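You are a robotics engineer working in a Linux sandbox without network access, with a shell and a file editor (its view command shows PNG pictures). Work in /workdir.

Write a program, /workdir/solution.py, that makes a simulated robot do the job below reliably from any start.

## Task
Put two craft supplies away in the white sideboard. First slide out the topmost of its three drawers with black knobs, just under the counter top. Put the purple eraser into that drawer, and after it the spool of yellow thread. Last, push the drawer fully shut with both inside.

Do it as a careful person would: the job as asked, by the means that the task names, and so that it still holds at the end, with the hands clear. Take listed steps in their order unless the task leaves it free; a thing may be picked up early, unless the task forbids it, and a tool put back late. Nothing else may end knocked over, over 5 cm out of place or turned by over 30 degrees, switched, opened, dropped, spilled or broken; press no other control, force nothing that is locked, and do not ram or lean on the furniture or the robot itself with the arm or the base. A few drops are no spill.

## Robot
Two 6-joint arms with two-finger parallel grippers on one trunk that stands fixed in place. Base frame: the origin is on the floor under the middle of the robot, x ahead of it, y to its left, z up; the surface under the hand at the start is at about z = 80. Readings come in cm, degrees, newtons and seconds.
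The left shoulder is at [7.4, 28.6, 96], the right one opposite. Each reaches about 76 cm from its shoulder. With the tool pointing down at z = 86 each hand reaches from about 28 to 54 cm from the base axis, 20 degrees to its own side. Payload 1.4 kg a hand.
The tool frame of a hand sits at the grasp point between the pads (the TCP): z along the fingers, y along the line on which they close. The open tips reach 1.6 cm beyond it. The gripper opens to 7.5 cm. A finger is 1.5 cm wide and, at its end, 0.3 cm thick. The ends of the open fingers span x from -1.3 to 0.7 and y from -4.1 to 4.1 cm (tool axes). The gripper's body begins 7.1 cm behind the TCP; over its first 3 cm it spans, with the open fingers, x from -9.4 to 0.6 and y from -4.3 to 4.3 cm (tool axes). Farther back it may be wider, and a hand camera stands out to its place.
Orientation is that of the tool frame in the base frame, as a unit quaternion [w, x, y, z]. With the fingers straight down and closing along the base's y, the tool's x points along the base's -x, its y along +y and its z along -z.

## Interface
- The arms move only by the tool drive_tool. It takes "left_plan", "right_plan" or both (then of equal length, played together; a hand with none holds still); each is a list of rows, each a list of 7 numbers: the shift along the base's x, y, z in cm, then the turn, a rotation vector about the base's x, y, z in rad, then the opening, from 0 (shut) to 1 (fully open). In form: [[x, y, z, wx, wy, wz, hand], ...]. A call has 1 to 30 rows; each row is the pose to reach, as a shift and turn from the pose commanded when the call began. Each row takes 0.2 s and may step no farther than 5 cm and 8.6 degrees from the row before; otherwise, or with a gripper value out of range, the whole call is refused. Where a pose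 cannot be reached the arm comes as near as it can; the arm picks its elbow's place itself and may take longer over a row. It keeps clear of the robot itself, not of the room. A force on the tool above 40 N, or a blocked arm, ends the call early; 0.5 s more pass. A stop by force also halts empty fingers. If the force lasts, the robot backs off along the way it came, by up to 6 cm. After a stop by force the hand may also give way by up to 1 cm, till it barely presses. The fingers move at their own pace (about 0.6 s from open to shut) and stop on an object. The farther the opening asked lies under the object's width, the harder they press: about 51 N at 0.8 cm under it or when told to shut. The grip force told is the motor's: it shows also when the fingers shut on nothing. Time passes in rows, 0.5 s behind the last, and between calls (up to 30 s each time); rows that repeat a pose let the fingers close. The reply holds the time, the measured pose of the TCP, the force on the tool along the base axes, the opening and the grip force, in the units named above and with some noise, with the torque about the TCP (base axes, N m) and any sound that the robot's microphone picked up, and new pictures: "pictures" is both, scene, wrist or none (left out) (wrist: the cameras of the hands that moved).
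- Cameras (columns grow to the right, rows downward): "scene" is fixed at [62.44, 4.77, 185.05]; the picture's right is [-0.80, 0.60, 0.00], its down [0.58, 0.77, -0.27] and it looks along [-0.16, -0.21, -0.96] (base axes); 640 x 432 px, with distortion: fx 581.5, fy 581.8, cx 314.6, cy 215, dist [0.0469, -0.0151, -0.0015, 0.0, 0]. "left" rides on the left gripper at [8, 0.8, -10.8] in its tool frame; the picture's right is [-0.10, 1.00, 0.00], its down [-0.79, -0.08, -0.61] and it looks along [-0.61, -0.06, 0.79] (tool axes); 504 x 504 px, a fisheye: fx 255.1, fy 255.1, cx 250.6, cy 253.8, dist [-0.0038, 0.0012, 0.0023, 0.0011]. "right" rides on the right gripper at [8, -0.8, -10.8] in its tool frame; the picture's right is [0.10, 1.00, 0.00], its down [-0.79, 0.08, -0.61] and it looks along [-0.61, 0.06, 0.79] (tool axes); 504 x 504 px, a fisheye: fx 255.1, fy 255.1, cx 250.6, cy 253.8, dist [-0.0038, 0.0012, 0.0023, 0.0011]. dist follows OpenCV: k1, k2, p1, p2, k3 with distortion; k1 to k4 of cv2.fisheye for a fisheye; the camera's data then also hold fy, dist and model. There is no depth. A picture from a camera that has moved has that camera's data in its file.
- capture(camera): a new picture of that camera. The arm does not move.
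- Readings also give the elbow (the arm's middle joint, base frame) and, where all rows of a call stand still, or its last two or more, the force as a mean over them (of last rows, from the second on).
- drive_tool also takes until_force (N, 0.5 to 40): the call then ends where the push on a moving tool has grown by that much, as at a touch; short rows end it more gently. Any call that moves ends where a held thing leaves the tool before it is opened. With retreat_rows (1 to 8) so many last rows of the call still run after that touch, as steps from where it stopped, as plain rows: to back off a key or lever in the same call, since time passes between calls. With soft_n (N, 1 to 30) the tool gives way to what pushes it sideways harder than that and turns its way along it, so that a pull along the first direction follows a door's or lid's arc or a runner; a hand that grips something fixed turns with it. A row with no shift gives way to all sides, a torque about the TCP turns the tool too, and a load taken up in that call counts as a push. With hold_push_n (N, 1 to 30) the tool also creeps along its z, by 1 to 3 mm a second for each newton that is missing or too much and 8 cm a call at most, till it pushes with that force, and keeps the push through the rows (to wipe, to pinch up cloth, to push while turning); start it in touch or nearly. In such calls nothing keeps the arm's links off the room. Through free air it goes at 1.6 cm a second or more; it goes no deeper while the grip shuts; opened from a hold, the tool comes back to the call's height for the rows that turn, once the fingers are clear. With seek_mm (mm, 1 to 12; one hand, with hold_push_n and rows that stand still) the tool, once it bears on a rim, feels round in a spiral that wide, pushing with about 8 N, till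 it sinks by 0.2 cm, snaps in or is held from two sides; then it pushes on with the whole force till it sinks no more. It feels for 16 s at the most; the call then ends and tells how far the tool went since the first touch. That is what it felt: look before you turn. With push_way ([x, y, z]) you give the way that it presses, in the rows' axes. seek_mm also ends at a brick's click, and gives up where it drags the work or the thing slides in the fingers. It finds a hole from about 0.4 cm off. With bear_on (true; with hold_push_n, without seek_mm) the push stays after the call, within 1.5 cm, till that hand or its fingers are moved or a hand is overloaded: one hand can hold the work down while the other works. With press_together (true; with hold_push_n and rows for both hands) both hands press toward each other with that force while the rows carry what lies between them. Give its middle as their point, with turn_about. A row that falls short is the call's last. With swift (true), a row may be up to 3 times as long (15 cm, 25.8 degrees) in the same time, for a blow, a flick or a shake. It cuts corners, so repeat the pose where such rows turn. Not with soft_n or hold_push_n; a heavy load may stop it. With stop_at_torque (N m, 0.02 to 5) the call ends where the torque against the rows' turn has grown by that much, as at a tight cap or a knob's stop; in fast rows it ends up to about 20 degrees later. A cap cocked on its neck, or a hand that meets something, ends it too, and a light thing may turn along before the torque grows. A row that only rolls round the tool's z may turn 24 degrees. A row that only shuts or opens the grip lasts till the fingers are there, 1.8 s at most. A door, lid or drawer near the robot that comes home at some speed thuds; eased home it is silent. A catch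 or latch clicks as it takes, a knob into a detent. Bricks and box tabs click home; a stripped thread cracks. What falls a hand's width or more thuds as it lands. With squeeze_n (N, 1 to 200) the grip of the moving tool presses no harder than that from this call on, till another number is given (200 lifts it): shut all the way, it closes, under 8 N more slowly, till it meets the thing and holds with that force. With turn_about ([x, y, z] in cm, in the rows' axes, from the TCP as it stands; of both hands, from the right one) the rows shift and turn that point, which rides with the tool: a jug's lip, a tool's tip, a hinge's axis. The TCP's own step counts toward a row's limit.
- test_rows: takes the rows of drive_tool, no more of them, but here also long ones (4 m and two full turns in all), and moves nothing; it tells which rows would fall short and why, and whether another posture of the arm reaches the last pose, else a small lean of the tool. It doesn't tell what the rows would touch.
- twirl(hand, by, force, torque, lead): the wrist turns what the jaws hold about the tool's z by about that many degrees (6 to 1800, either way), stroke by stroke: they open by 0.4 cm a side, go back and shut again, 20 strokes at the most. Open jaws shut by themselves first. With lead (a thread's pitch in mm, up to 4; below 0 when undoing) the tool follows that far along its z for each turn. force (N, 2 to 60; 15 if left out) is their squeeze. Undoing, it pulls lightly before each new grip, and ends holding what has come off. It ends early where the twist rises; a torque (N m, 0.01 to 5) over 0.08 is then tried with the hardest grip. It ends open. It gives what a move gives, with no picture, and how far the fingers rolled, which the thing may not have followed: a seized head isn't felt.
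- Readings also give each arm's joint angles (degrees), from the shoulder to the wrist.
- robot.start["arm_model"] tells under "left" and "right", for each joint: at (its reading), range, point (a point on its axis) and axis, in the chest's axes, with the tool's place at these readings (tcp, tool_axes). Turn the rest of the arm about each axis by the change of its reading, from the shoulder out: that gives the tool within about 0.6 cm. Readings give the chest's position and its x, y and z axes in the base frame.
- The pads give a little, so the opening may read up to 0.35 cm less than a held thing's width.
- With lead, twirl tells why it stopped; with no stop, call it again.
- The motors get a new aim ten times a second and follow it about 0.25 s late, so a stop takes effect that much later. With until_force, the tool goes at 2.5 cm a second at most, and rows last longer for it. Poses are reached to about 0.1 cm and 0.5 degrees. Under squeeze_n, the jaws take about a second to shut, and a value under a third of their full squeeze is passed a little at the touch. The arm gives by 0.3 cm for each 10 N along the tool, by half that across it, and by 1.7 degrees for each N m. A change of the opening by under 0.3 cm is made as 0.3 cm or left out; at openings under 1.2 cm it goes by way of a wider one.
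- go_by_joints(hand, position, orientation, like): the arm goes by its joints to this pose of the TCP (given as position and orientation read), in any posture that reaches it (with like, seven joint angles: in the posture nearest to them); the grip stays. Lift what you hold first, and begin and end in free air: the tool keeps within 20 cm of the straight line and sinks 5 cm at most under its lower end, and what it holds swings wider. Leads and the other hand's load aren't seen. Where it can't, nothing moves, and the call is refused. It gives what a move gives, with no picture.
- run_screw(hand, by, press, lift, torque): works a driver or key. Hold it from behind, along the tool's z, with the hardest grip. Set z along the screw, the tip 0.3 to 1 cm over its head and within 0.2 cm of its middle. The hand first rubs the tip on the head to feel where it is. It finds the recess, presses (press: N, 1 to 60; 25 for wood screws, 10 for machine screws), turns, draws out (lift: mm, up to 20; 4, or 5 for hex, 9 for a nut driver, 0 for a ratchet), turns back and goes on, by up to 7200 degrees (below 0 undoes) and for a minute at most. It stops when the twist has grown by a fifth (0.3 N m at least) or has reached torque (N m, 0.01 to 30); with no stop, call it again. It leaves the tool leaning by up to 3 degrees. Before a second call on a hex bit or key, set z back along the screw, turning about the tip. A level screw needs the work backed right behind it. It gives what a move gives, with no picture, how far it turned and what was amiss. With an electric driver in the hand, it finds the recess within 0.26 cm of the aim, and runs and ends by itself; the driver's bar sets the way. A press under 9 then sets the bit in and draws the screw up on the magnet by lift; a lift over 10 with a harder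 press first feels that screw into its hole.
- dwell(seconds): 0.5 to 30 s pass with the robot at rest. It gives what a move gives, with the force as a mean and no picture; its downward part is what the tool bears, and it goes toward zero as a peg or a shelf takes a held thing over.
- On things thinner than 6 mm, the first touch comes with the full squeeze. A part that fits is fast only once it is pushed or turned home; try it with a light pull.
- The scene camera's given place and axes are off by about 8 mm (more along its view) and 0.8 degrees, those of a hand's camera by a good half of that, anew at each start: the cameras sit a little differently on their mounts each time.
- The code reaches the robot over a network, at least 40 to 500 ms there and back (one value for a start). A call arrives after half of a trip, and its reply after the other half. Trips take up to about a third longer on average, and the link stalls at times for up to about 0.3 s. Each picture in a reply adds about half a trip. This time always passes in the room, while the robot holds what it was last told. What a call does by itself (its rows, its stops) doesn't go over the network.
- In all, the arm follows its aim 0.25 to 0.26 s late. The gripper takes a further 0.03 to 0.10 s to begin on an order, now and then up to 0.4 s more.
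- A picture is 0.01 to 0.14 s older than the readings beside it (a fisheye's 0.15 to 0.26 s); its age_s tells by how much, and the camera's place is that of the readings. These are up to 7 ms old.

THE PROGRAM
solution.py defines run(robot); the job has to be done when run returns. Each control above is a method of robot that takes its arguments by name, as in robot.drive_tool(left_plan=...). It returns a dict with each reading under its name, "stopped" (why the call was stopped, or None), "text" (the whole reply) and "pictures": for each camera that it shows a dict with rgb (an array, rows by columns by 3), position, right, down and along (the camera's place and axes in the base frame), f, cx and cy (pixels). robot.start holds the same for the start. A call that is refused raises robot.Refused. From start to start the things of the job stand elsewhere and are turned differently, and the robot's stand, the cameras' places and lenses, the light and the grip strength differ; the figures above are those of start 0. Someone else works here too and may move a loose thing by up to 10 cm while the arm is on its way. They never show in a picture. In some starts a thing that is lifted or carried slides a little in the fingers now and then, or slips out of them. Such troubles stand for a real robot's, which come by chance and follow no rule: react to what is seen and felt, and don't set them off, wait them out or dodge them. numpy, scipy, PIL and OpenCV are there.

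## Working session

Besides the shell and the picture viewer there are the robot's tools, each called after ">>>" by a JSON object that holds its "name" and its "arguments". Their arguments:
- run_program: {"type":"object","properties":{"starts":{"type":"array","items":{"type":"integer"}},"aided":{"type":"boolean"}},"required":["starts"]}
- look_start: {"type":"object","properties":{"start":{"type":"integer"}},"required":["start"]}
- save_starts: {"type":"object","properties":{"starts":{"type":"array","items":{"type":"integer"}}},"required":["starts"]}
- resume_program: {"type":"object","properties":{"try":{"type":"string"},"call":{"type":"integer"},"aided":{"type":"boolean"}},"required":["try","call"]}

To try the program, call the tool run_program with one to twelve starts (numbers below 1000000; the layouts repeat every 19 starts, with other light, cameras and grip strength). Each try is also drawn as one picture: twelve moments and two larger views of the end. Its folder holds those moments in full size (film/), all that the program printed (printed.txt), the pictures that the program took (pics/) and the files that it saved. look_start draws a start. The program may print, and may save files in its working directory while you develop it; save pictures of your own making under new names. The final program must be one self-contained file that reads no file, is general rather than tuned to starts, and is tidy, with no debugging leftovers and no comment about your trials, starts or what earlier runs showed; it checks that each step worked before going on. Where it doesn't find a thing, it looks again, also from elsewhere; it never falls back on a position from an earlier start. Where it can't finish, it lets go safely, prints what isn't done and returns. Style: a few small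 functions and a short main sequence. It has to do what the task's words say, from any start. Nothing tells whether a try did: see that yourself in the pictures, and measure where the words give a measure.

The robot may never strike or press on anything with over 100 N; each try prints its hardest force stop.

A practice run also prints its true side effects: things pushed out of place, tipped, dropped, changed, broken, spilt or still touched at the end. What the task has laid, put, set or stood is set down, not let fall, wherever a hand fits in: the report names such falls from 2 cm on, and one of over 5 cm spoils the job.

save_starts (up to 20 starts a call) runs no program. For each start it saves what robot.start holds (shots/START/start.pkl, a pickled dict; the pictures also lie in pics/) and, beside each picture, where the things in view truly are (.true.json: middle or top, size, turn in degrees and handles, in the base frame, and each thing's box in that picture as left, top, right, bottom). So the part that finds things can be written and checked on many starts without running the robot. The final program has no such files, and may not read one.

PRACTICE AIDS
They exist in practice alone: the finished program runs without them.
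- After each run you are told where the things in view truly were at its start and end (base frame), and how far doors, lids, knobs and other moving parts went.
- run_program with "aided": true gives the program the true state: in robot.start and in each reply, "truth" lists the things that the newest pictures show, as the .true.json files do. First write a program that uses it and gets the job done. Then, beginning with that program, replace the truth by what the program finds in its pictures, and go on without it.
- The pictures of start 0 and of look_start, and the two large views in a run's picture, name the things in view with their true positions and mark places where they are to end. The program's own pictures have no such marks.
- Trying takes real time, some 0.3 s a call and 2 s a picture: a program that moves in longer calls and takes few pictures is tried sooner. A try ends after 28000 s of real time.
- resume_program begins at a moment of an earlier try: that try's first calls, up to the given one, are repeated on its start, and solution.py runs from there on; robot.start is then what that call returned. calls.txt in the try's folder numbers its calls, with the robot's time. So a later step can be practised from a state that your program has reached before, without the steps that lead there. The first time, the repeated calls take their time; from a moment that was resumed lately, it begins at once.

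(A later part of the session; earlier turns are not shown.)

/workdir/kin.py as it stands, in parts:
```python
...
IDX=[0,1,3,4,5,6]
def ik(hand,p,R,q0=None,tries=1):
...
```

View /workdir/tmp/a.png

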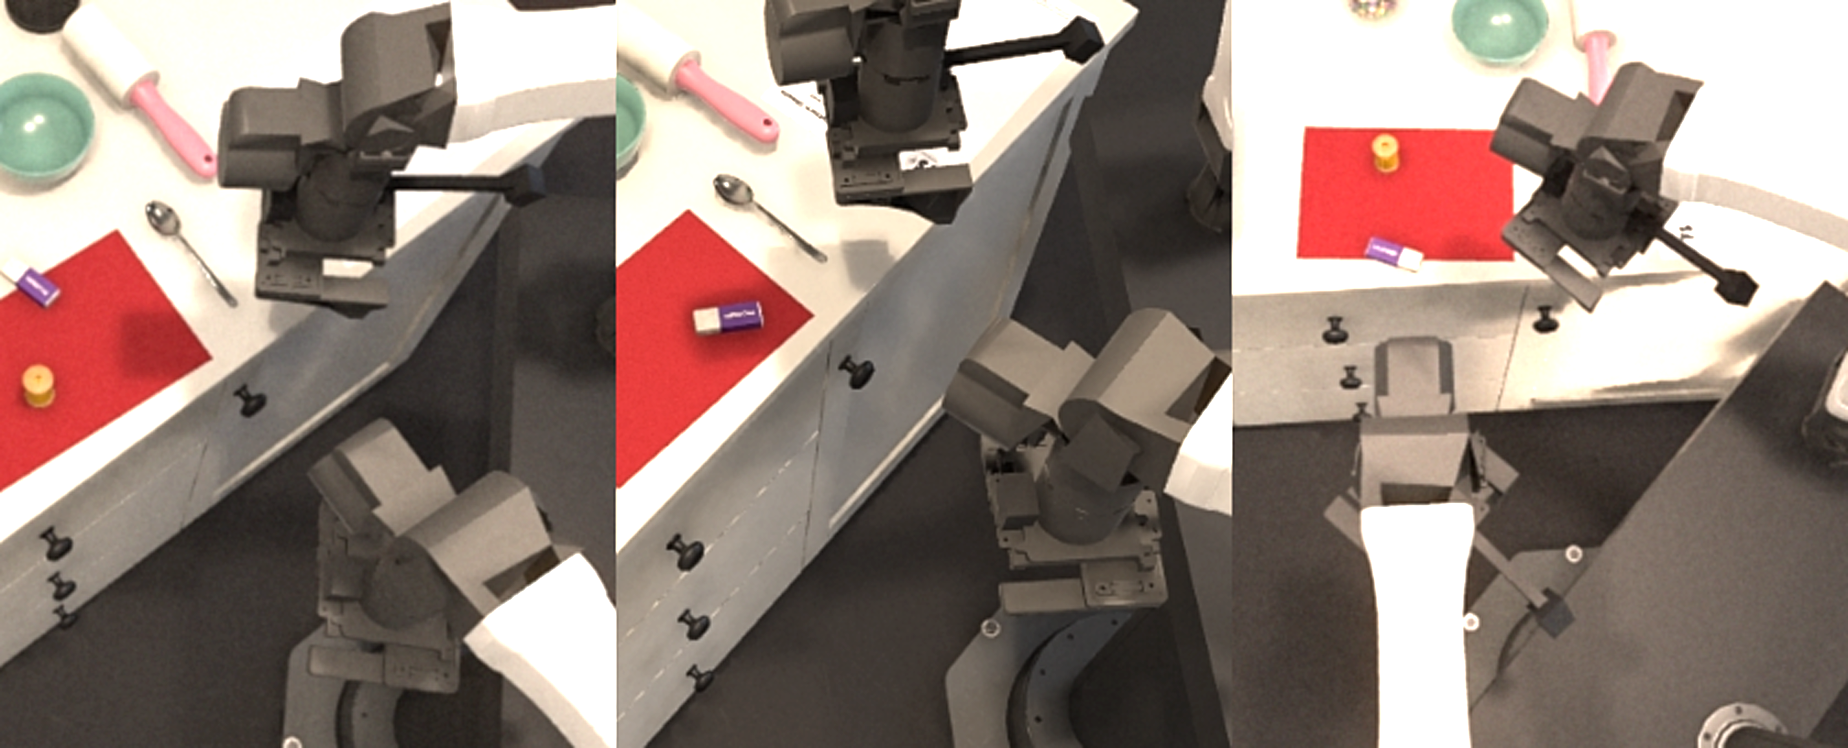

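```bash
cd /workdir; cat > reach1.py <<'E'
from kin import *
np.set_printoptions(precision=0,suppress=True,linewidth=200)
n=np.array([-1,1,0])/2**.5; s=np.array([-1,-1,0])/2**.5;up=np.array([0,0,1.])
for K in ([56.4,-6.9,66],[60,-3.4,66],[49.4,-14,66],[52.9,-17.5,66],[49.4,-28.1,66]):
  K=np.array(K)
  for hand in ('left','right'):
    for pitch,yaw in ((0,0),(15,0),(30,0),(40,0),(20,30),(30,30),(0,45),(15,45),(20,-20)):
        if hand=='left' and yaw>0 or hand=='right' and yaw<0: continue
        h=Rot.from_euler('z',yaw,degrees=True).apply(-n)
        z=h*np.cos(np.radians(pitch))-up*np.sin(np.radians(pitch))
        y=np.cross(z,-n) if (pitch or yaw) else -s
        y=y/np.linalg.norm(y)
        if y@s>1e-6:y=-y
        for sg in ((1,-1) if yaw else (1,)):
            R=np.c_[np.cross(sg*y,z),sg*y,z]
            q=None;o=[]
            for d in (0,12,25):
                q,e=ik(hand,K+n*d,R,q,tries=3);o.append('%s e%.1f'%(q[IDX],e))
            print(K,hand,pitch,yaw,sg,*o)
E
python3 reach1.py
```

```text
[56. -7. 66.] left 0 0 1 [ 33.  96.  74. -79.  78.   0.] e0.0 [ 28.  83. 103. -88.  72.  -2.] e5.5 [ 14.  70. 130. -88.  53. -11.] e11.8
[56. -7. 66.] left 15 0 1 [ 33.  85.  80. -59.  79.  -3.] e0.0 [ 30.  77. 114. -86.  75.  -4.] e0.0 [ 19.  68. 136. -88.  63. -11.] e5.7
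[56. -7. 66.] left 30 0 1 [ 34.  79.  75. -33.  81.  -6.] e0.0 [ 31.  67. 113. -59.  78.  -7.] e0.0 [ 24.  67. 141. -86.  72. -11.] e0.0
[56. -7. 66.] left 40 0 1 [ 35.  79.  66. -14.  82.  -7.] e0.0 [ 32.  63. 108. -40.  80.  -9.] e0.0 [ 25.  58. 139. -65.  75. -13.] e0.0
[56. -7. 66.] left 20 -20 1 [ 25.  89.  62. -36.  53.  31.] e0.0 [ 20.  76. 102. -61.  48.  28.] e0.0 [  9.  73. 129. -79.  39.  20.] e0.0
[56. -7. 66.] left 20 -20 -1 [  32.  103.   65.  -69.   58. -118.] e12.4 [  30.   95.   96.  -88.   56. -118.] e13.2 [  39.   76.  131.  -88.   73. -118.] e17.9
[56. -7. 66.] right 0 0 1 [ 42. 106.  45. -61. 177.   0.] e0.0 [ 52. 118.  29. -88. 178. -31.] e5.5 [ 63. 118.  28. -88. 178. -32.] e12.0
[56. -7. 66.] right 15 0 1 [ 40.  93.  42.  28. 164.  72.] e0.0 [ 53. 105.  14.  74. 163. 105.] e2.5 [ 64. 104.  14.  86. 157. 118.] e7.3
[56. -7. 66.] right 30 0 1 [ 37.  88.  43.  36. 149.  75.] e0.0 [ 50. 102.  14.  72. 149.  99.] e0.6 [ 63. 101.  14.  84. 146. 116.] e4.3
[56. -7. 66.] right 40 0 1 [ 35.  86.  42.  40. 139.  74.] e0.0 [ 48.  92.  28.  63. 140.  94.] e0.0 [ 61.  99.  14.  80. 137. 111.] e2.7
[56. -7. 66.] right 20 30 1 [ 34.  78.  98. -57. 135.  81.] e0.0 [ 50.  76.  99. -44. 148.  96.] e0.0 [ 66.  77.  87. -13. 158. 118.] e1.4
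[56. -7. 66.] right 20 30 -1 [ 41.  91.  73. -41. 141. -94.] e0.0 [ 56.  91.  68. -21. 152. -77.] e0.0 [ 70. 112.  14.  40. 159. -46.] e0.1
[56. -7. 66.] right 30 30 1 [ 32.  72.  96. -38. 129.  77.] e0.0 [ 48.  70.  97. -25. 141.  94.] e0.0 [ 64.  73.  82.   6. 148. 118.] e0.2
[56. -7. 66.] right 30 30 -1 [ 40.  85.  76. -26. 135. -95.] e0.0 [ 55.  86.  70.  -7. 144. -77.] e0.0 [ 69. 101.  31.  38. 149. -52.] e0.0
[56. -7. 66.] right 0 45 1 [ 39. 104.  70. -84. 129. -90.] e0.0 [ 55. 104.  69. -83. 145. -90.] e0.0 [ 70. 109.  51. -71. 160. -90.] e0.0
[56. -7. 66.] right 0 45 -1 [ 29.  99.  82. -88. 120.  92.] e2.7 [ 48.  97.  88. -88. 140.  95.] e3.2 [ 66.  99.  83. -88. 157.  94.] e1.1
[56. -7. 66.] right 15 45 1 [ 29.  85. 100. -78. 117.  84.] e0.0 [ 46.  83. 104. -76. 134.  91.] e0.0 [ 65.  82.  99. -58. 151. 105.] e0.0
[56. -7. 66.] right 15 45 -1 [ 39.  91.  83. -66. 127. -93.] e0.0 [ 55.  90.  83. -58. 142. -85.] e0.0 [ 70.  92.  69. -33. 155. -69.] e0.0
[60. -3. 66.] left 0 0 1 [ 27.  97.  68. -76.  72.   0.] e0.0 [ 21.  85.  99. -88.  64.  -3.] e4.2 [  4.  74. 125. -88.  44. -13.] e9.8
[60. -3. 66.] left 15 0 1 [ 28.  86.  75. -55.  73.  -5.] e0.0 [ 22.  78. 110. -81.  68.  -6.] e0.0 [ 10.  71. 133. -88.  55. -14.] e3.9
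[60. -3. 66.] left 30 0 1 [ 29.  81.  70. -29.  76.  -8.] e0.0 [ 24.  68. 109. -54.  72. -11.] e0.0 [ 14.  65. 137. -78.  64. -16.] e0.0
[60. -3. 66.] left 40 0 1 [ 29.  81.  59.  -9.  78. -10.] e0.0 [ 25.  64. 103. -36.  75. -13.] e0.0 [ 17.  57. 134. -58.  69. -19.] e0.0
[60. -3. 66.] left 20 -20 1 [ 20.  94.  50. -27.  49.  28.] e0.0 [ 14.  78.  94. -52.  43.  24.] e0.0 [  2.  72. 122. -64.  33.  13.] e0.0
[60. -3. 66.] left 20 -20 -1 [  25.  109.   53.  -66.   50. -118.] e12.8 [  19.  103.   81.  -88.   42. -118.] e13.4 [   1.  118.   61.  -88.   13. -118.] e18.2
[60. -3. 66.] right 0 0 1 [ 42. 115.  14. -19. 176.  20.] e1.6 [ 52. 112.  14.  17. 178.  53.] e5.0 [ 62. 111.  14.  25. 178.  60.] e11.0
[60. -3. 66.] right 15 0 1 [ 40. 106.  14.  32. 163.  62.] e2.1 [ 51. 105.  14.  57. 164.  88.] e5.0 [ 63. 103.  14.  74. 160. 107.] e9.6
[60. -3. 66.] right 30 0 1 [ 37. 102.  14.  46. 148.  71.] e2.3 [ 49. 101.  14.  62. 149.  90.] e3.8 [ 61. 100.  14.  74. 146. 107.] e7.4
[60. -3. 66.] right 40 0 1 [ 35. 100.  14.  51. 138.  72.] e2.5 [ 47.  99.  14.  63. 139.  89.] e3.2 [ 59.  98.  14.  73. 138. 104.] e6.0
[60. -3. 66.] right 20 30 1 [ 35.  83.  82. -45. 136.  81.] e0.0 [ 49.  81.  83. -33. 148.  95.] e0.0 [ 64.  84.  67.  -0. 157. 118.] e0.6
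[60. -3. 66.] right 20 30 -1 [ 41. 100.  48. -25. 142. -93.] e0.0 [ 55. 102.  40.  -6. 152. -78.] e0.0 [ 67. 112.  14.  26. 157. -60.] e2.8
[60. -3. 66.] right 30 30 1 [ 33.  77.  79. -25. 130.  78.] e0.0 [ 48.  76.  80. -14. 140.  93.] e0.0 [ 63.  81.  62.  16. 148. 116.] e0.0
[60. -3. 66.] right 30 30 -1 [ 41.  94.  52. -11. 136. -95.] e0.0 [ 54.  97.  43.   8. 144. -79.] e0.0 [ 67. 109.  14.  38. 148. -62.] e2.5
[60. -3. 66.] right 0 45 1 [ 40. 111.  48. -69. 130. -90.] e0.0 [ 54. 112.  46. -67. 144. -90.] e0.0 [ 68. 118.  27. -52. 157. -87.] e0.9
[60. -3. 66.] right 0 45 -1 [ 31. 104.  71. -84. 121.  90.] e0.0 [ 47. 103.  75. -88. 137.  90.] e0.0 [ 64. 105.  67. -82. 154.  90.] e0.0
[60. -3. 66.] right 15 45 1 [ 30.  87.  86. -66. 119.  84.] e0.0 [ 46.  85.  91. -65. 134.  91.] e0.0 [ 63.  85.  84. -49. 149. 102.] e0.0
[60. -3. 66.] right 15 45 -1 [ 39.  97.  65. -52. 128. -93.] e0.0 [ 53.  96.  64. -46. 141. -85.] e0.0 [ 68. 102.  44. -21. 153. -72.] e0.0
[ 49. -14.  66.] left 0 0 1 [ 46.  95.  77. -82.  91.   0.] e0.0 [ 46.  81. 106. -88.  91.   0.] e6.4 [ 47.  64. 135. -88.  92.   1.] e13.8
[ 49. -14.  66.] left 15 0 1 [ 46.  84.  83. -62.  90.   0.] e0.0 [ 46.  77. 116. -88.  91.   0.] e0.2 [ 46.  65. 140. -88.  91.   1.] e7.4
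[ 49. -14.  66.] left 30 0 1 [ 45.  77.  79. -36.  90.   0.] e0.0 [ 46.  66. 116. -62.  91.   0.] e0.0 [ 46.  66. 144. -88.  91.   1.] e1.0
[ 49. -14.  66.] left 40 0 1 [ 45.  77.  70. -17.  90.   0.] e0.0 [ 46.  62. 111. -43.  90.   0.] e0.0 [ 46.  58. 143. -71.  91.   1.] e0.0
[ 49. -14.  66.] left 20 -20 1 [ 36.  86.  73. -46.  63.  36.] e0.0 [ 33.  76. 110. -73.  61.  35.] e0.0 [ 26.  73. 135. -88.  53.  29.] e2.5
[ 49. -14.  66.] left 20 -20 -1 [  46.   95.   77.  -68.   73. -118.] e11.1 [  49.   88.  109.  -88.   78. -118.] e11.2 [  62.   75.  136.  -88.   96. -118.] e13.9
[ 49. -14.  66.] right 0 0 1 [ 41.  92.  87. -88. 176.   1.] e0.0 [ 54.  87.  67.  55. 175. 118.] e4.8 [ 66.  88.  59.  64. 167. 118.] e11.2
[ 49. -14.  66.] right 15 0 1 [ 39.  73.  91.  -6. 164.  68.] e0.0 [ 54.  82.  67.  57. 162. 118.] e0.9 [ 66.  84.  59.  65. 155. 118.] e7.2
[ 49. -14.  66.] right 30 0 1 [ 35.  67.  92.   4. 149.  71.] e0.0 [ 52.  72.  81.  39. 149. 103.] e0.0 [ 65.  79.  63.  62. 143. 118.] e3.2
[ 49. -14.  66.] right 40 0 1 [ 32.  65.  92.   9. 138.  71.] e0.0 [ 48.  66.  87.  31. 140.  95.] e0.0 [ 65.  75.  67.  59. 136. 118.] e0.6
[ 49. -14.  66.] right 20 30 1 [ 30.  76. 122. -81. 132.  78.] e0.0 [ 52.  72. 124. -64. 150.  98.] e0.0 [ 69.  70. 115. -35. 159. 118.] e3.4
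[ 49. -14.  66.] right 20 30 -1 [ 40.  84. 103. -65. 140. -95.] e0.0 [ 58.  81. 100. -40. 154. -72.] e0.0 [ 75.  87.  71.  23. 160. -30.] e0.0
[ 49. -14.  66.] right 30 30 1 [ 28.  66. 123. -61. 126.  74.] e0.0 [ 49.  63. 124. -45. 141.  95.] e0.0 [ 67.  63. 114. -15. 148. 118.] e2.2
[ 49. -14.  66.] right 30 30 -1 [ 39.  77. 107. -50. 134. -97.] e0.0 [ 57.  75. 103. -26. 146. -74.] e0.0 [ 75.  81.  78.  20. 150. -42.] e0.0
[ 49. -14.  66.] right 0 45 1 [ 39.  94.  95. -88. 133. -83.] e5.6 [ 59.  93.  97. -88. 151. -79.] e4.0 [ 77.  98.  86. -88. 167. -84.] e0.8
[ 49. -14.  66.] right 0 45 -1 [ 27.  87. 106. -88. 120.  97.] e9.4 [ 55.  87. 114. -88. 151. 110.] e8.0 [ 75.  92. 109. -88. 167. 112.] e3.2
[ 49. -14.  66.] right 15 45 1 [ 24.  80. 120. -88. 114.  84.] e3.1 [ 48.  80. 125. -88. 137.  95.] e2.4 [ 71.  79. 121. -70. 156. 113.] e0.0
[ 49. -14.  66.] right 15 45 -1 [ 37.  88. 109. -88. 126. -93.] e0.2 [ 57.  86. 109. -79. 144. -83.] e0.0 [ 76.  83.  97. -42. 160. -58.] e0.0
[ 53. -18.  66.] left 0 0 1 [ 45. 101.  56. -68.  90.   0.] e0.0 [ 46.  88.  95. -88.  91.   0.] e3.2 [ 46.  71. 124. -88.  91.   0.] e11.1
[ 53. -18.  66.] left 15 0 1 [ 45.  91.  63. -49.  90.   0.] e0.0 [ 46.  79. 104. -78.  91.   0.] e0.0 [ 46.  70. 131. -88.  91.   0.] e4.8
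[ 53. -18.  66.] left 30 0 1 [ 45.  87.  55. -22.  90.   0.] e0.0 [ 46.  70. 102. -52.  90.   0.] e0.0 [ 46.  66. 135. -80.  91.   0.] e0.0
[ 53. -18.  66.] left 40 0 1 [45. 91. 38.  1. 90.  0.] e0.0 [ 46.  67.  96. -33.  90.   0.] e0.0 [ 46.  58. 132. -60.  91.   0.] e0.0
[ 53. -18.  66.] left 20 -20 1 [ 37.  96.  47. -30.  64.  36.] e0.0 [ 35.  79.  96. -62.  62.  36.] e0.0 [ 30.  75. 127. -88.  58.  33.] e0.4
[ 53. -18.  66.] left 20 -20 -1 [  46.  102.   56.  -54.   72. -118.] e11.1 [  47.   91.   97.  -84.   74. -118.] e11.1 [  56.   79.  127.  -88.   89. -118.] e12.6
[ 53. -18.  66.] right 0 0 1 [ 35.  93.  85. -88. 170.   0.] e0.0 [ 49.  89.  65.  55. 178. 118.] e2.2 [ 61.  86.  64.  59. 170. 118.] e8.9
[ 53. -18.  66.] right 15 0 1 [ 32.  75.  94. -27. 160.  49.] e0.0 [ 49.  78.  76.  38. 165. 103.] e0.0 [ 62.  82.  65.  60. 158. 118.] e4.9
[ 53. -18.  66.] right 30 0 1 [ 29.  68.  92.  -6. 146.  60.] e0.0 [ 45.  69.  87.  23. 150.  90.] e0.0 [ 61.  78.  68.  59. 146. 118.] e0.8
[ 53. -18.  66.] right 40 0 1 [ 26.  66.  89.   3. 136.  62.] e0.0 [ 42.  65.  90.  21. 140.  85.] e0.0 [ 59.  71.  76.  49. 138. 111.] e0.0
[ 53. -18.  66.] right 20 30 1 [ 22.  77. 118. -80. 124.  74.] e0.0 [ 43.  74. 124. -75. 142.  88.] e0.0 [ 65.  69. 118. -37. 157. 118.] e0.8
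[ 53. -18.  66.] right 20 30 -1 [  32.   85.  101.  -68.  134. -100.] e0.0 [ 51.  82. 103. -54. 149. -83.] e0.0 [ 69.  82.  87.  -4. 159. -47.] e0.0
[ 53. -18.  66.] right 30 30 1 [ 21.  68. 118. -61. 120.  69.] e0.0 [ 40.  65. 125. -55. 135.  85.] e0.0 [ 62.  62. 117. -20. 148. 115.] e0.0
[ 53. -18.  66.] right 30 30 -1 [  31.   78.  105.  -54.  129. -103.] e0.0 [ 50.  76. 106. -39. 142. -84.] e0.0 [ 68.  77.  90.   1. 149. -54.] e0.0
[ 53. -18.  66.] right 0 45 1 [ 31.  95.  91. -88. 124. -86.] e5.3 [ 51.  93.  97. -88. 144. -80.] e5.0 [ 70.  96.  93. -88. 161. -80.] e2.0
[ 53. -18.  66.] right 0 45 -1 [ 16.  90. 100. -88. 107.  93.] e8.3 [ 44.  86. 112. -88. 140. 105.] e9.2 [ 69.  90. 113. -88. 162. 113.] e5.1
[ 53. -18.  66.] right 15 45 1 [ 15.  81. 115. -88. 105.  80.] e2.1 [ 38.  79. 124. -88. 128.  91.] e3.2 [ 63.  82. 124. -86. 149. 102.] e0.0
[ 53. -18.  66.] right 15 45 -1 [ 29.  89. 106. -88. 118. -96.] e0.0 [ 49.  87. 110. -85. 137. -88.] e0.0 [ 70.  84. 104. -60. 155. -70.] e0.0
[ 49. -28.  66.] left 0 0 1 [ 56. 118.  15. -42. 100.   0.] e1.6 [ 59.  94.  80. -84. 104.   0.] e0.0 [ 65.  80. 109. -88. 112.   4.] e7.0
[ 49. -28.  66.] left 15 0 1 [ 55. 112.  14. -20. 100.   3.] e0.8 [ 58.  83.  86. -63. 103.   3.] e0.0 [ 63.  76. 119. -88. 108.   5.] e0.8
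[ 49. -28.  66.] left 30 0 1 [ 55. 106.  14.  -0.  98.   5.] e2.2 [ 57.  76.  82. -38. 101.   6.] e0.0 [ 62.  66. 120. -64. 104.   9.] e0.0
[ 49. -28.  66.] left 40 0 1 [ 54. 103.  14.  11.  97.   6.] e4.1 [ 57.  75.  74. -18.  99.   8.] e0.0 [ 61.  61. 115. -45. 102.  10.] e0.0
[ 49. -28.  66.] left 20 -20 1 [ 48. 111.  14. -14.  75.  41.] e2.0 [ 48.  83.  82. -54.  74.  41.] e0.0 [ 49.  76. 118. -84.  75.  41.] e0.0
[ 49. -28.  66.] left 20 -20 -1 [  56.  118.   14.  -23.   83. -118.] e9.7 [  59.   91.   83.  -65.   87. -118.] e9.2 [  67.   85.  115.  -88.   95. -118.] e8.3
[ 49. -28.  66.] right 0 0 1 [ 24.  84. 108. -88. 160.  13.] e2.9 [ 43.  84. 116. -88. 178.  23.] e0.4 [ 58.  75. 102.  32. 172. 118.] e7.6
[ 49. -28.  66.] right 15 0 1 [ 21.  73. 117. -67. 152.  30.] e0.0 [ 41.  66. 118. -20. 164.  74.] e0.0 [ 59.  69. 103.  35. 159. 118.] e3.7
[ 49. -28.  66.] right 30 0 1 [ 17.  62. 117. -39. 140.  43.] e0.0 [ 36.  59. 122. -15. 149.  72.] e0.0 [ 59.  63. 107.  33. 147. 116.] e0.0
[ 49. -28.  66.] right 40 0 1 [ 14.  58. 114. -24. 131.  47.] e0.0 [ 32.  55. 122. -12. 138.  70.] e0.0 [ 55.  57. 114.  21. 139. 105.] e0.0
[ 49. -28.  66.] right 20 30 1 [  5.  74. 129. -88. 109.  67.] e2.4 [ 32.  74. 140. -88. 135.  84.] e3.5 [ 62.  73. 141. -65. 156. 116.] e0.0
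[ 49. -28.  66.] right 20 30 -1 [  19.   86.  117.  -88.  122. -107.] e0.8 [ 42.  86. 125. -87. 142. -93.] e0.0 [ 68.  77. 117. -32. 159. -49.] e0.0
[ 49. -28.  66.] right 30 30 1 [  4.  68. 132. -79. 106.  59.] e0.0 [ 26.  70. 144. -87. 125.  73.] e0.0 [ 58.  63. 144. -53. 146. 108.] e0.0
[ 49. -28.  66.] right 30 30 -1 [  18.   79.  123.  -78.  118. -113.] e0.0 [ 41.  78. 130. -71. 136. -94.] e0.0 [ 67.  72. 121. -26. 149. -56.] e0.0
[ 49. -28.  66.] right 0 45 1 [ 17.  86. 107. -88. 113. -84.] e10.5 [ 47.  85. 118. -88. 145. -70.] e10.5 [ 74.  90. 119. -88. 167. -60.] e5.0
[ 49. -28.  66.] right 0 45 -1 [ -9.  85. 109. -88.  77.  86.] e11.2 [ 44.  81. 131. -88. 147. 116.] e14.9 [  83.   93.  108.   41.  178. -118.] e7.9
[ 49. -28.  66.] right 15 45 1 [ -6.  77. 123. -88.  83.  73.] e4.9 [ 23.  71. 138. -88. 115.  87.] e8.9 [ 66.  82. 142. -88. 155. 117.] e4.1
[ 49. -28.  66.] right 15 45 -1 [ 15.  82. 119. -88. 106. -98.] e5.1 [ 43.  82. 126. -88. 134. -83.] e5.4 [ 69.  87. 127. -88. 154. -71.] e0.0
```

```bash
cd /workdir; cat > base.py <<'E'
import numpy as np, cv2, pickle
from scipy.spatial.transform import Rotation as Rot
np.set_printoptions(precision=2,suppress=True,linewidth=200)
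UP=np.array([0,0,1.])
def unit(v):
    v=np.array(v,float);return v/np.linalg.norm(v)
def frame(z,x):
    z=unit(z);x=np.array(x,float);x=unit(x-z*(x@z));return np.c_[x,np.cross(z,x),z]
class Arm:
    def __init__(s,robot,hand):
        s.robot=robot;s.hand=hand;s.r=robot.start;s.grip=1.0
    def pose(s):
        q=s.r[s.hand+'_orientation']
        return np.array(s.r[s.hand+'_position']),Rot.from_quat([*q[1:],q[0]]).as_matrix()
    def rows(s,p,R,step=4.0,grip=None):
        p0,R0=s.pose();R=R0 if R is None else R
        d=np.array(p)-p0;w=Rot.from_matrix(R@R0.T).as_rotvec()
        n=max(1,int(np.ceil(max(np.linalg.norm(d)/step,np.linalg.norm(w)/0.13))))
        n=min(n,30)
        return [[*map(float,d*k/n),*map(float,w*k/n),s.grip] for k in range(1,n+1)]
    def drive(s,rows,**kw):
        s.r=s.robot.drive_tool(**{s.hand+'_plan':rows},**kw)
        h=s.hand;r=s.r
        print(h,'t',r['t'],r[h+'_position'],'F',r[h+'_ft_force'],'T',r[h+'_wrist_torque'],'op',r[h+'_opening'],r[h+'_finger_force'],'q',r[h+'_joint angles'],r['stopped'] or '')
        return s.r
    def move(s,p,R=None,step=4.0,grip=None,**kw):
        if grip is not None:s.grip=grip
        return s.drive(s.rows(p,R,step),**kw)
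    def hand_to(s,g,**kw):
        s.grip=g;return s.drive([[0,0,0,0,0,0,g]]*2,**kw)
def truth(r,name):
    return [t for t in (r['truth']['things'] if isinstance(r['truth'],dict) else r['truth']) if t['name']==name and t['centre'][2]<86][0]
E
cat > e1.py <<'E'
def run(robot):
    print(type(robot.start['truth']), str(robot.start['truth'])[:300])
    d=truth(robot.start,'top sideboard drawer')
    K=np.array(d['handles'][0]);n=unit(d['axis'])
    A=Arm(robot,'left')
    z=-n*np.cos(np.radians(30))-UP*np.sin(np.radians(30))
    R=frame(z,-UP)
    rows=A.rows(K+n*12+UP*8,R)
    t=robot.test_rows(left_plan=rows);print(t)
    A.move(K+n*12+UP*8,R,pictures='both')
    A.move(K-z*6,R,pictures='wrist')
    A.move(K,R,step=2,until_force=5,pictures='both')
    print(A.r['text'])
    A.hand_to(0,pictures='wrist')
    print(robot.test_rows(left_plan=A.rows(K+n*30,R,step=2))['text'])
    A.move(K+n*22,R,step=1.5,soft_n=6,pictures='both')
    print(A.r['text'])
    A.hand_to(1,pictures='wrist')
    p,R=A.pose()
    A.move(p-z*4,R,pictures='both')
    A.move(p-z*4+UP*18-n*3,frame(z-UP*.6,-UP),pictures='both')
    A.move(K+n*8+UP*24,frame(-UP,n),pictures='both')
    B=Arm(robot,'right')
    B.move([42,-35,100],pictures='both')
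    B.move([50,-22,92],pictures='both')
E
cat base.py e1.py > solution.py
```

```text
(no output)
```

>>> {"name": "run_program", "arguments": {"starts": [0], "aided": true}}

```text
start 0: the program ran to its end; ended at 22 s after 13 calls; force stops 0; side effects: none; picture: runs/002_start0/film.png
truly, at the start (base frame, cm): top sideboard drawer middle [70.4, -20.9, 62.7], slid to 0.0 (shut 0.0, open 40.8); eraser middle [50.7, -24.5, 80.6], turned -42.0 degrees; thread spool middle [65.6, -14.5, 82.2], turned -65.0 degrees; heart pattern middle [28.6, -54.1, 80.0], its own corners [[31.1, -36.1, 80.0], [10.8, -57.8, 80.0], [26.2, -72.1, 80.0], [46.5, -50.4, 80.0]], 100% lying open; teaspoon middle [46.7, -35.3, 80.7], turned -45.0 degrees; thread spool middle [44.5, -78.6, 89.2], turned -135.0 degrees; lint roller middle [53.4, -51.3, 82.6], turned -45.0 degrees; button middle [51.8, -71.5, 87.2], turned -135.0 degrees; pot lid middle [51.4, -72.2, 83.0], turned -135.0 degrees; small buttons drawer middle [52.5, -75.0, 88.5], slid to 0.0 (shut 0.0, open 9.0); small thread drawer middle [45.3, -82.2, 88.5], slid to 0.0 (shut 0.0, open 9.0); thread spool middle [43.9, -83.6, 89.2], turned -85.0 degrees; button middle [52.2, -77.5, 87.2], turned -15.0 degrees; trimmings box middle [49.2, -78.8, 86.4], turned -135.0 degrees; small stones drawer middle [52.5, -75.0, 82.2], slid to 0.0 (shut 0.0, open 9.0); small spares drawer middle [45.3, -82.2, 82.2], slid to 0.0 (shut 0.0, open 9.0)
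truly, at the end (base frame, cm): top sideboard drawer middle [70.4, -20.9, 62.7], slid to 0.0 (shut 0.0, open 40.8); eraser middle [50.7, -24.5, 80.6], turned -42.0 degrees; thread spool middle [65.6, -14.5, 82.2], turned -65.0 degrees; red patch middle [58.3, -23.0, 80.0], its own corners [[62.2, -8.4, 80.0], [43.3, -24.8, 80.0], [54.5, -37.6, 80.0], [73.4, -21.2, 80.0]], 100% lying open; teaspoon middle [46.7, -35.3, 80.7], turned -45.0 degrees; press dial middle [70.8, -1.5, 85.0], turned to 0.0 degrees (shut 0.0, open 270.0); bead bowl middle [63.6, -45.2, 82.6], turned -135.0 degrees; press power key middle [75.9, 2.6, 83.2], slid to -0.0 (shut 0.0, open 0.2); lint roller middle [53.4, -51.3, 82.6], turned -45.0 degrees; lid middle [79.2, -39.6, 90.4], turned -135.0 degrees; bead jar middle [79.2, -39.6, 85.4], turned -135.0 degrees; heart pattern middle [28.6, -54.1, 80.0], its own corners [[31.1, -36.1, 80.0], [10.8, -57.8, 80.0], [26.2, -72.1, 80.0], [46.5, -50.4, 80.0]], 100% lying open; pen pot middle [65.8, -62.9, 84.9], turned -135.0 degrees
truly, parts that move: top sideboard drawer slides from 0 (shut) to 408 (open) mm: 0 at the start, 0 to 0 on the way, 0 at the end; small buttons drawer slides from 0 (shut) to 90 (open) mm: 0 at the start, 0 to 0 on the way, 0 at the end; small thread drawer slides from 0 (shut) to 90 (open) mm: 0 at the start, 0 to 0 on the way, 0 at the end; small stones drawer slides from 0 (shut) to 90 (open) mm: 0 at the start, 0 to 0 on the way, 0 at the end; small spares drawer slides from 0 (shut) to 90 (open) mm: 0 at the start, 0 to 0 on the way, 0 at the end; press dial turns from 0 (shut) to 270 (open) degrees: 0 at the start, 0 to 0 on the way, 0 at the end; press power key slides from 0 (shut) to 2 (open) mm: -0 at the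 start, -0 to -0 on the way, -0 at the end; middle sideboard drawer slides from 0 (shut) to 408 (open) mm: 0 at the start, 0 to 0 on the way, 0 at the end
_joint angles: [-42.5, 3.2, 0.0, 97.0, 79.2, 90.6, -42.3]
right_elbow: [8.6, -32.4, 122.4]
left joints allow a turn about the tool's z of: [110.0, -120.0]
chest position: [-0.01, -0.0, 96.0]
chest axes: [[1.0, 0.0, 0.0], [0.0, 1.0, 0.0], [0.0, 0.0, 1.0]]
stopped in row 2 (left hand): the force on the tool changed by as much as was asked; the commanded pose now lies on the row's line, as far along as the tool got
left t 8.1 [54.85, -5.11, 67.21] F [2.9, -1.8, -3.5] T [-0.02, -0.04, 0.06] op 0.0 32.0 q [33.4, 73.2, 0.0, 86.0, -39.4, 80.1, -6.1] 
left hand would fall short: row 13, 14 (row 13: joint 4 at its end (1 is at the shoulder); short by 1.8 cm and 0.0 degrees; no clear posture reaches the last pose from here; it does with the tool turned by [-5.0, 5.0, -13.0] degrees about the base axes)
left t 11.8 [40.54, 8.68, 65.74] F [0.4, -1.2, -2.0] T [0.03, 0.09, 0.04] op 0.0 32.0 q [26.2, 65.2, 0.0, 135.7, -78.5, 74.1, -9.3] 
t: 11.8
left_position: [40.54, 8.68, 65.74]
left_orientation: [0.454, 0.329, 0.806, -0.19]
left_ft_force: [0.4, -1.2, -2.0]
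left_wrist_torque: [0.03, 0.09, 0.04]
left_opening: 0.0
left_finger_force: 32.0
left_joint angles: [26.2, 65.2, 0.0, 135.7, -78.5, 74.1, -9.3]
left_elbow: [29.31, 18.5, 107.09]
right_position: [22.81, -49.64, 99.9]
right_orientation: [0.0, 0.002, 1.0, -0.008]
right_ft_force: [0.9, 0.1, 0.3]
right_wrist_torque: [-0.02, 0.02, 0.0]
right_opening: 7.51
right_finger_force: 0.1
right_joint angles: [-42.5, 3.2, 0.0, 97.0, 79.2, 90.6, -42.3]
right_elbow: [8.6, -32.4, 122.4]
left joints allow a turn about the tool's z of: [60.0, -130.0]
chest position: [-0.01, -0.0, 96.0]
chest axes: [[1.0, 0.0, 0.0], [0.0, 1.0, 0.0], [0.0, 0.0, 1.0]]
left t 13.4 [40.49, 8.71, 65.76] F [-0.4, -0.6, -2.7] T [0.02, 0.04, 0.02] op 7.51 0.1 q [26.2, 65.2, 0.0, 135.9, -78.6, 74.1, -9.5] 
left t 14.6 [38.1, 11.07, 67.79] F [-2.7, -0.8, -5.7] T [0.01, 0.04, 0.07] op 7.51 0.0 q [23.8, 61.1, 0.0, 145.2, -83.6, 72.1, -10.6] 
left t 16.4 [40.27, 9.1, 85.8] F [-1.4, 1.3, -3.0] T [-0.09, -0.02, 0.03] op 7.51 0.0 q [28.4, 13.4, 0.0, 124.8, 4.3, 79.3, -13.2] 
left t 18.3 [48.11, 1.64, 89.5] F [-6.2, 5.0, -1.3] T [-0.06, -0.06, -0.06] op 7.51 0.2 q [34.2, 65.3, 0.0, 22.5, 80.8, 87.8, -11.5] 
right t 20.5 [41.15, -35.45, 100.2] F [-10.1, -0.1, -4.6] T [0.07, -0.08, 0.08] op 7.51 0.1 q [-7.7, 29.6, 0.0, 62.0, 87.9, 90.3, -7.8] 
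right t 22.3 [49.53, -22.71, 92.8] F [-10.8, -1.3, -2.0] T [0.0, -0.04, 0.03] op 7.51 0.1 q [8.7, 54.6, 0.0, 36.3, 88.2, 90.3, 8.6]
```

```bash
cd /workdir; ls runs/002_start0 runs/002_start0/*/; grep -E "^left t|^right t" runs/002_start0/printed.txt | head -5; head -c 1200 runs/002_start0/printed.txt
cat > mm.py <<'E'
import sys,cv2,numpy as np
# mm.py out ncol scale files...
out,n,sc=sys.argv[1],int(sys.argv[2]),float(sys.argv[3]);ims=[]
for f in sys.argv[4:]:
    im=cv2.imread(f);im=cv2.resize(im,None,fx=sc,fy=sc,interpolation=cv2.INTER_AREA if sc<1 else cv2.INTER_CUBIC)
    p=f.split('/');cv2.putText(im,(p[1][:14]+' ' if p[0]=='runs' else '')+p[-1][:-4],(3,14),0,.5,(0,255,0),1);ims.append(im)
H=max(i.shape[0] for i in ims);W=max(i.shape[1] for i in ims)
ims=[cv2.copyMakeBorder(i,0,H-i.shape[0],0,W-i.shape[1],0) for i in ims]
while len(ims)%n: ims.append(np.zeros_like(ims[0]))
cv2.imwrite(out,np.vstack([np.hstack(ims[i:i+n]) for i in range(0,len(ims),n)]))
E
python3 mm.py tmp/a.png 3 1 $(ls runs/002_start0/pics/*left.png | sed -n 2,4p) $(ls runs/002_start0/pics/*left.png | tail -1) $(ls runs/002_start0/pics/*right.png | tail -2)
```

```text
runs/002_start0:
calls.txt
film
film.png
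pics
printed.txt
solution.py

runs/002_start0/film/:
00_0s.png
01_3s.png
02_6s.png
03_6s.png
04_12s.png
05_15s.png
06_16s.png
07_18s.png
08_20s.png
09_20s.png
10_22s.png
11_22s.png

runs/002_start0/pics/:
000_left.json
000_left.png
000_right.json
000_right.png
000_scene.json
000_scene.png
002_left.json
002_left.png
002_scene.json
002_scene.png
003_left.json
003_left.png
004_left.json
004_left.png
004_scene.json
004_scene.png
005_left.json
005_left.png
007_left.json
007_left.png
007_scene.json
007_scene.png
008_left.json
008_left.png
009_left.json
009_left.png
009_scene.json
009_scene.png
010_left.json
010_left.png
010_scene.json
010_scene.png
011_left.json
011_left.png
011_scene.json
011_scene.png
012_right.json
012_right.png
012_scene.json
012_scene.png
013_right.json
013_right.png
013_scene.json
013_scene.png
left t 2.7 [47.69, 1.64, 74.3] F [-4.1, 1.2, 4.2] T [0.09, 0.13, 0.12] op 7.51 0.0 q [30.7, 49.0, 0.0, 120.6, -48.6, 77.5, -7.1] 
left t 4.1 [53.17, -3.33, 69.49] F [-5.5, 3.8, 5.0] T [0.0, -0.12, -0.07] op 7.51 0.0 q [32.7, 66.1, 0.0, 96.6, -42.9, 79.4, -6.8] 
left t 6.5 [54.85, -5.12, 67.21] F [2.7, -1.9, -1.3] T [0.0, -0.03, -0.01] op 7.51 0.1 q [33.4, 73.2, 0.0, 86.0, -39.4, 80.1, -6.1] stopped in row 2 (left hand): the force on the tool changed by as much as was asked; the commanded pose now lies on the row's line, as far along as the tool got
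left t 8.1 [54.85, -5.11, 67.21] F [2.9, -1.8, -3.5] T [-0.02, -0.04, 0.06] op 0.0 32.0 q [33.4, 73.2, 0.0, 86.0, -39.4, 80.1, -6.1] 
left t 11.8 [40.54, 8.68, 65.74] F [0.4, -1.2, -2.0] T [0.03, 0.09, 0.04] op 0.0 32.0 q [26.2, 65.2, 0.0, 135.7, -78.5, 74.1, -9.3] 
<class 'list'> [{'name': 'top sideboard drawer', 'centre': [70.4, -20.9, 62.7], 'handles': [[56.4, -6.9, 66.0]], 'moves': 'slides', 'axis': [-0.71, 0.71, 0.0], 'now': 0.0, 'shut_open': [0.0, 40.8]}, {'name': 'eraser', 'centre': [50.7, -24.5, 80.6], 'size': [6.2, 2.2, 1.2], 'yaw': -42.0, 'tilt': 0, 'foot_top_z': [8
{'stopped': None, 'text': 'every row is in reach', 'every row is in reach': '', 'truth': [{'name': 'top sideboard drawer', 'centre': [70.4, -20.9, 62.7], 'handles': [[56.4, -6.9, 66.0]], 'moves': 'slides', 'axis': [-0.71, 0.71, 0.0], 'now': 0.0, 'shut_open': [0.0, 40.8]}, {'name': 'eraser', 'centre': [50.7, -24.5, 80.6], 'size': [6.2, 2.2, 1.2], 'yaw': -42.0, 'tilt': 0, 'foot_top_z': [80.0, 81.2]}, {'name': 'thread spool', 'centre': [65.6, -14.5, 82.2], 'size': [2.8, 2.8, 4.3], 'yaw': -65.0, 'tilt': 0, 'foot_top_z': [80.0, 84.3]}, {'name': 'heart pattern', 'centre': [28.6, -54.1, 80.0], 'corners': [[26.2, -72.1, 80.0], [46.5, -50.4, 80.0], [31.1, -36.1, 80.0], [10.8, -57.8, 80.0]], 'top_z': 80.0, 'own_corners': [[31.1, -36.1, 80.0], [10.8, -57.8, 80.0], [26.2, -72.1, 80.0], [46.5, -50.4, 80.0]], 'lies_open': 1.0}, {'name': 'teaspoon', 'centre': [46.7, -35.3, 80.7], 'size'
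```

View /workdir/tmp/a.png

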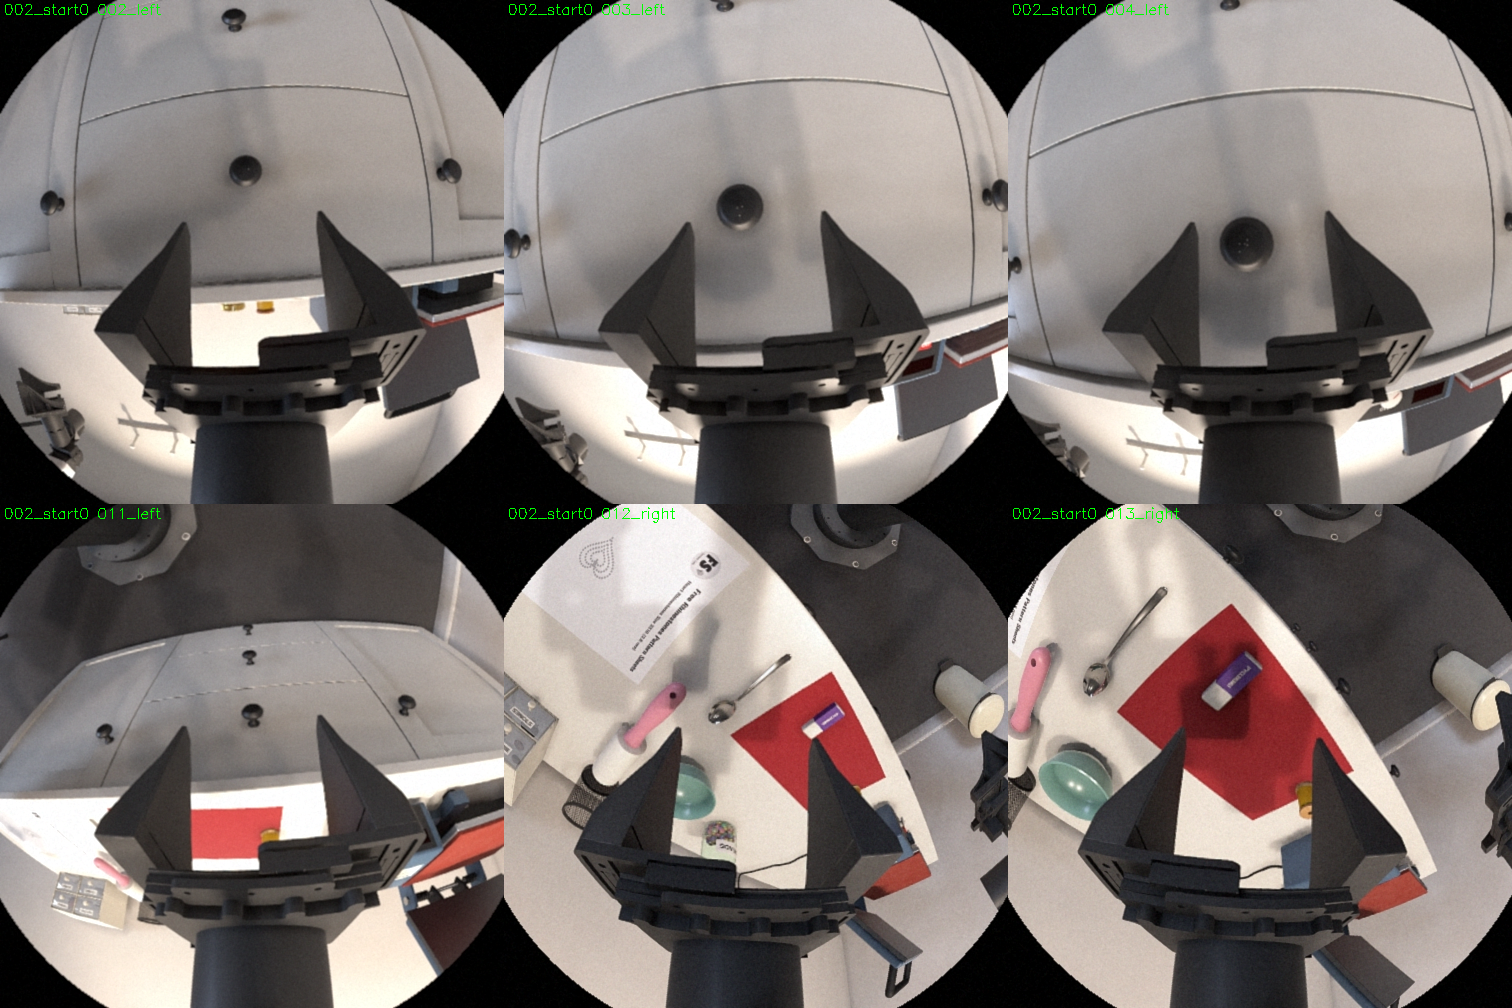

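View /workdir/runs/002_start0/film.png

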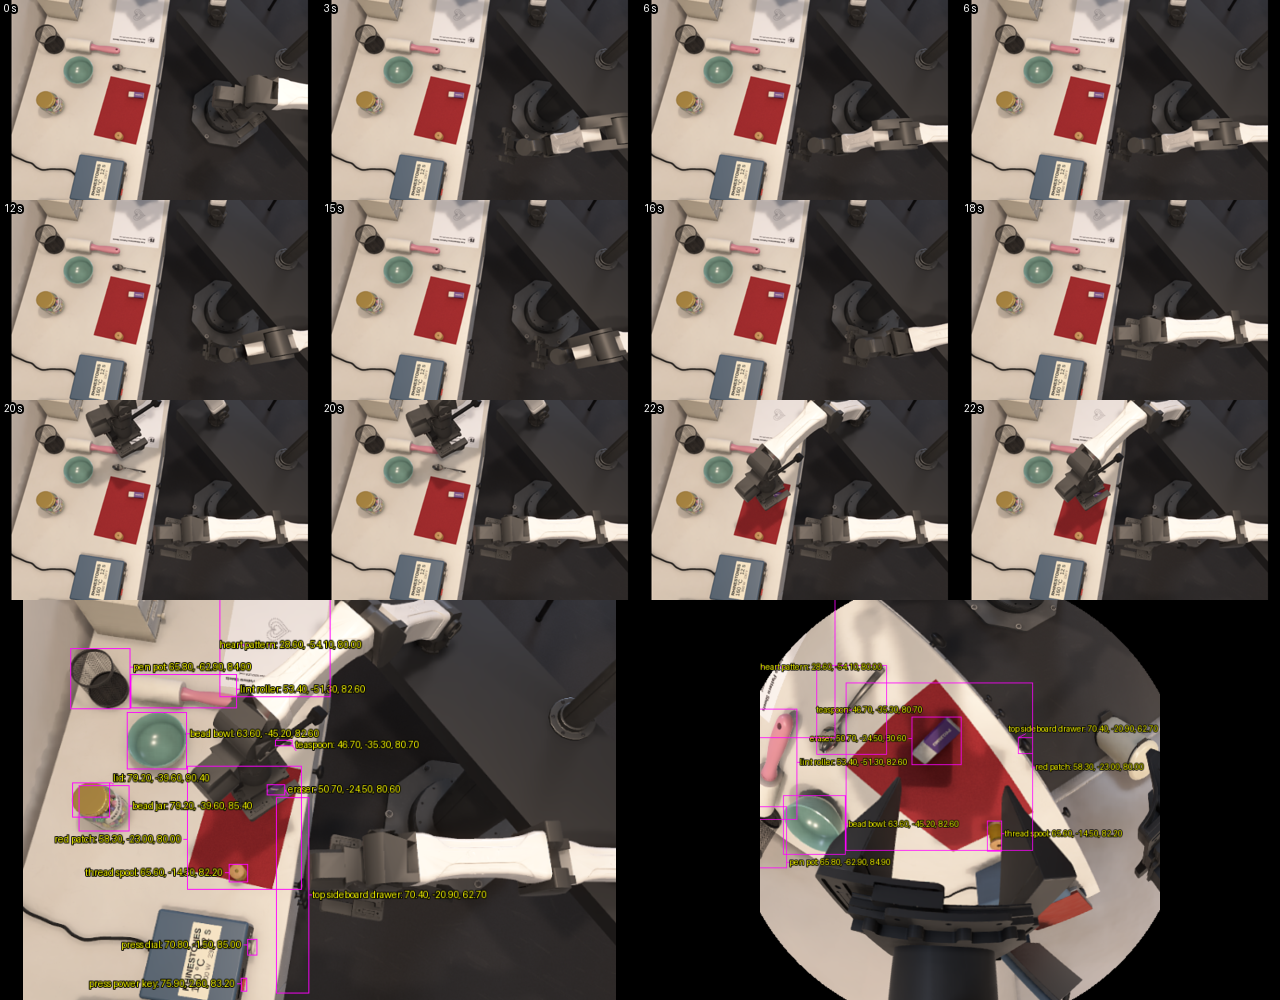

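```bash
cd /workdir; cat > e1.py <<'E'
def run(robot):
    d=truth(robot.start,'top sideboard drawer')
    K=np.array(d['handles'][0]);n=unit(d['axis']);s=np.cross(UP,n)
    A=Arm(robot,'left')
    z=-n*np.cos(np.radians(30))-UP*np.sin(np.radians(30))
    R=frame(z,-UP)
    A.move(K+n*12+UP*8,R)
    A.move(K-z*6,R)
    A.move(K-z*2,R,step=2)
    A.move(K,R,step=1,pictures='wrist')
    A.hand_to(0,pictures='wrist')
    A.move(K+n*3,R,step=.5)
    A.move(K+n*24,R,step=1.5,soft_n=6,pictures='both')
    A.hand_to(1)
    p,R=A.pose()
    A.move(p-z*4,R)
    A.move(p-z*4+UP*22,frame(z-UP*.6,-UP),pictures='both')
    A.move(K+n*16+UP*26,frame(-UP,n),pictures='both')
    A.move([28,25,100],frame(-UP,[-1,0,0]),pictures='scene')
    B=Arm(robot,'right')
    B.move([36,-25,98])
    B.move(K+n*11+s*8+UP*24,frame(-UP,s),pictures='both')
    B.move(K+n*11+s*2+UP*14,frame(-UP,s),pictures='both')
E
cat base.py e1.py > solution.py
```

```text
(no output)
```

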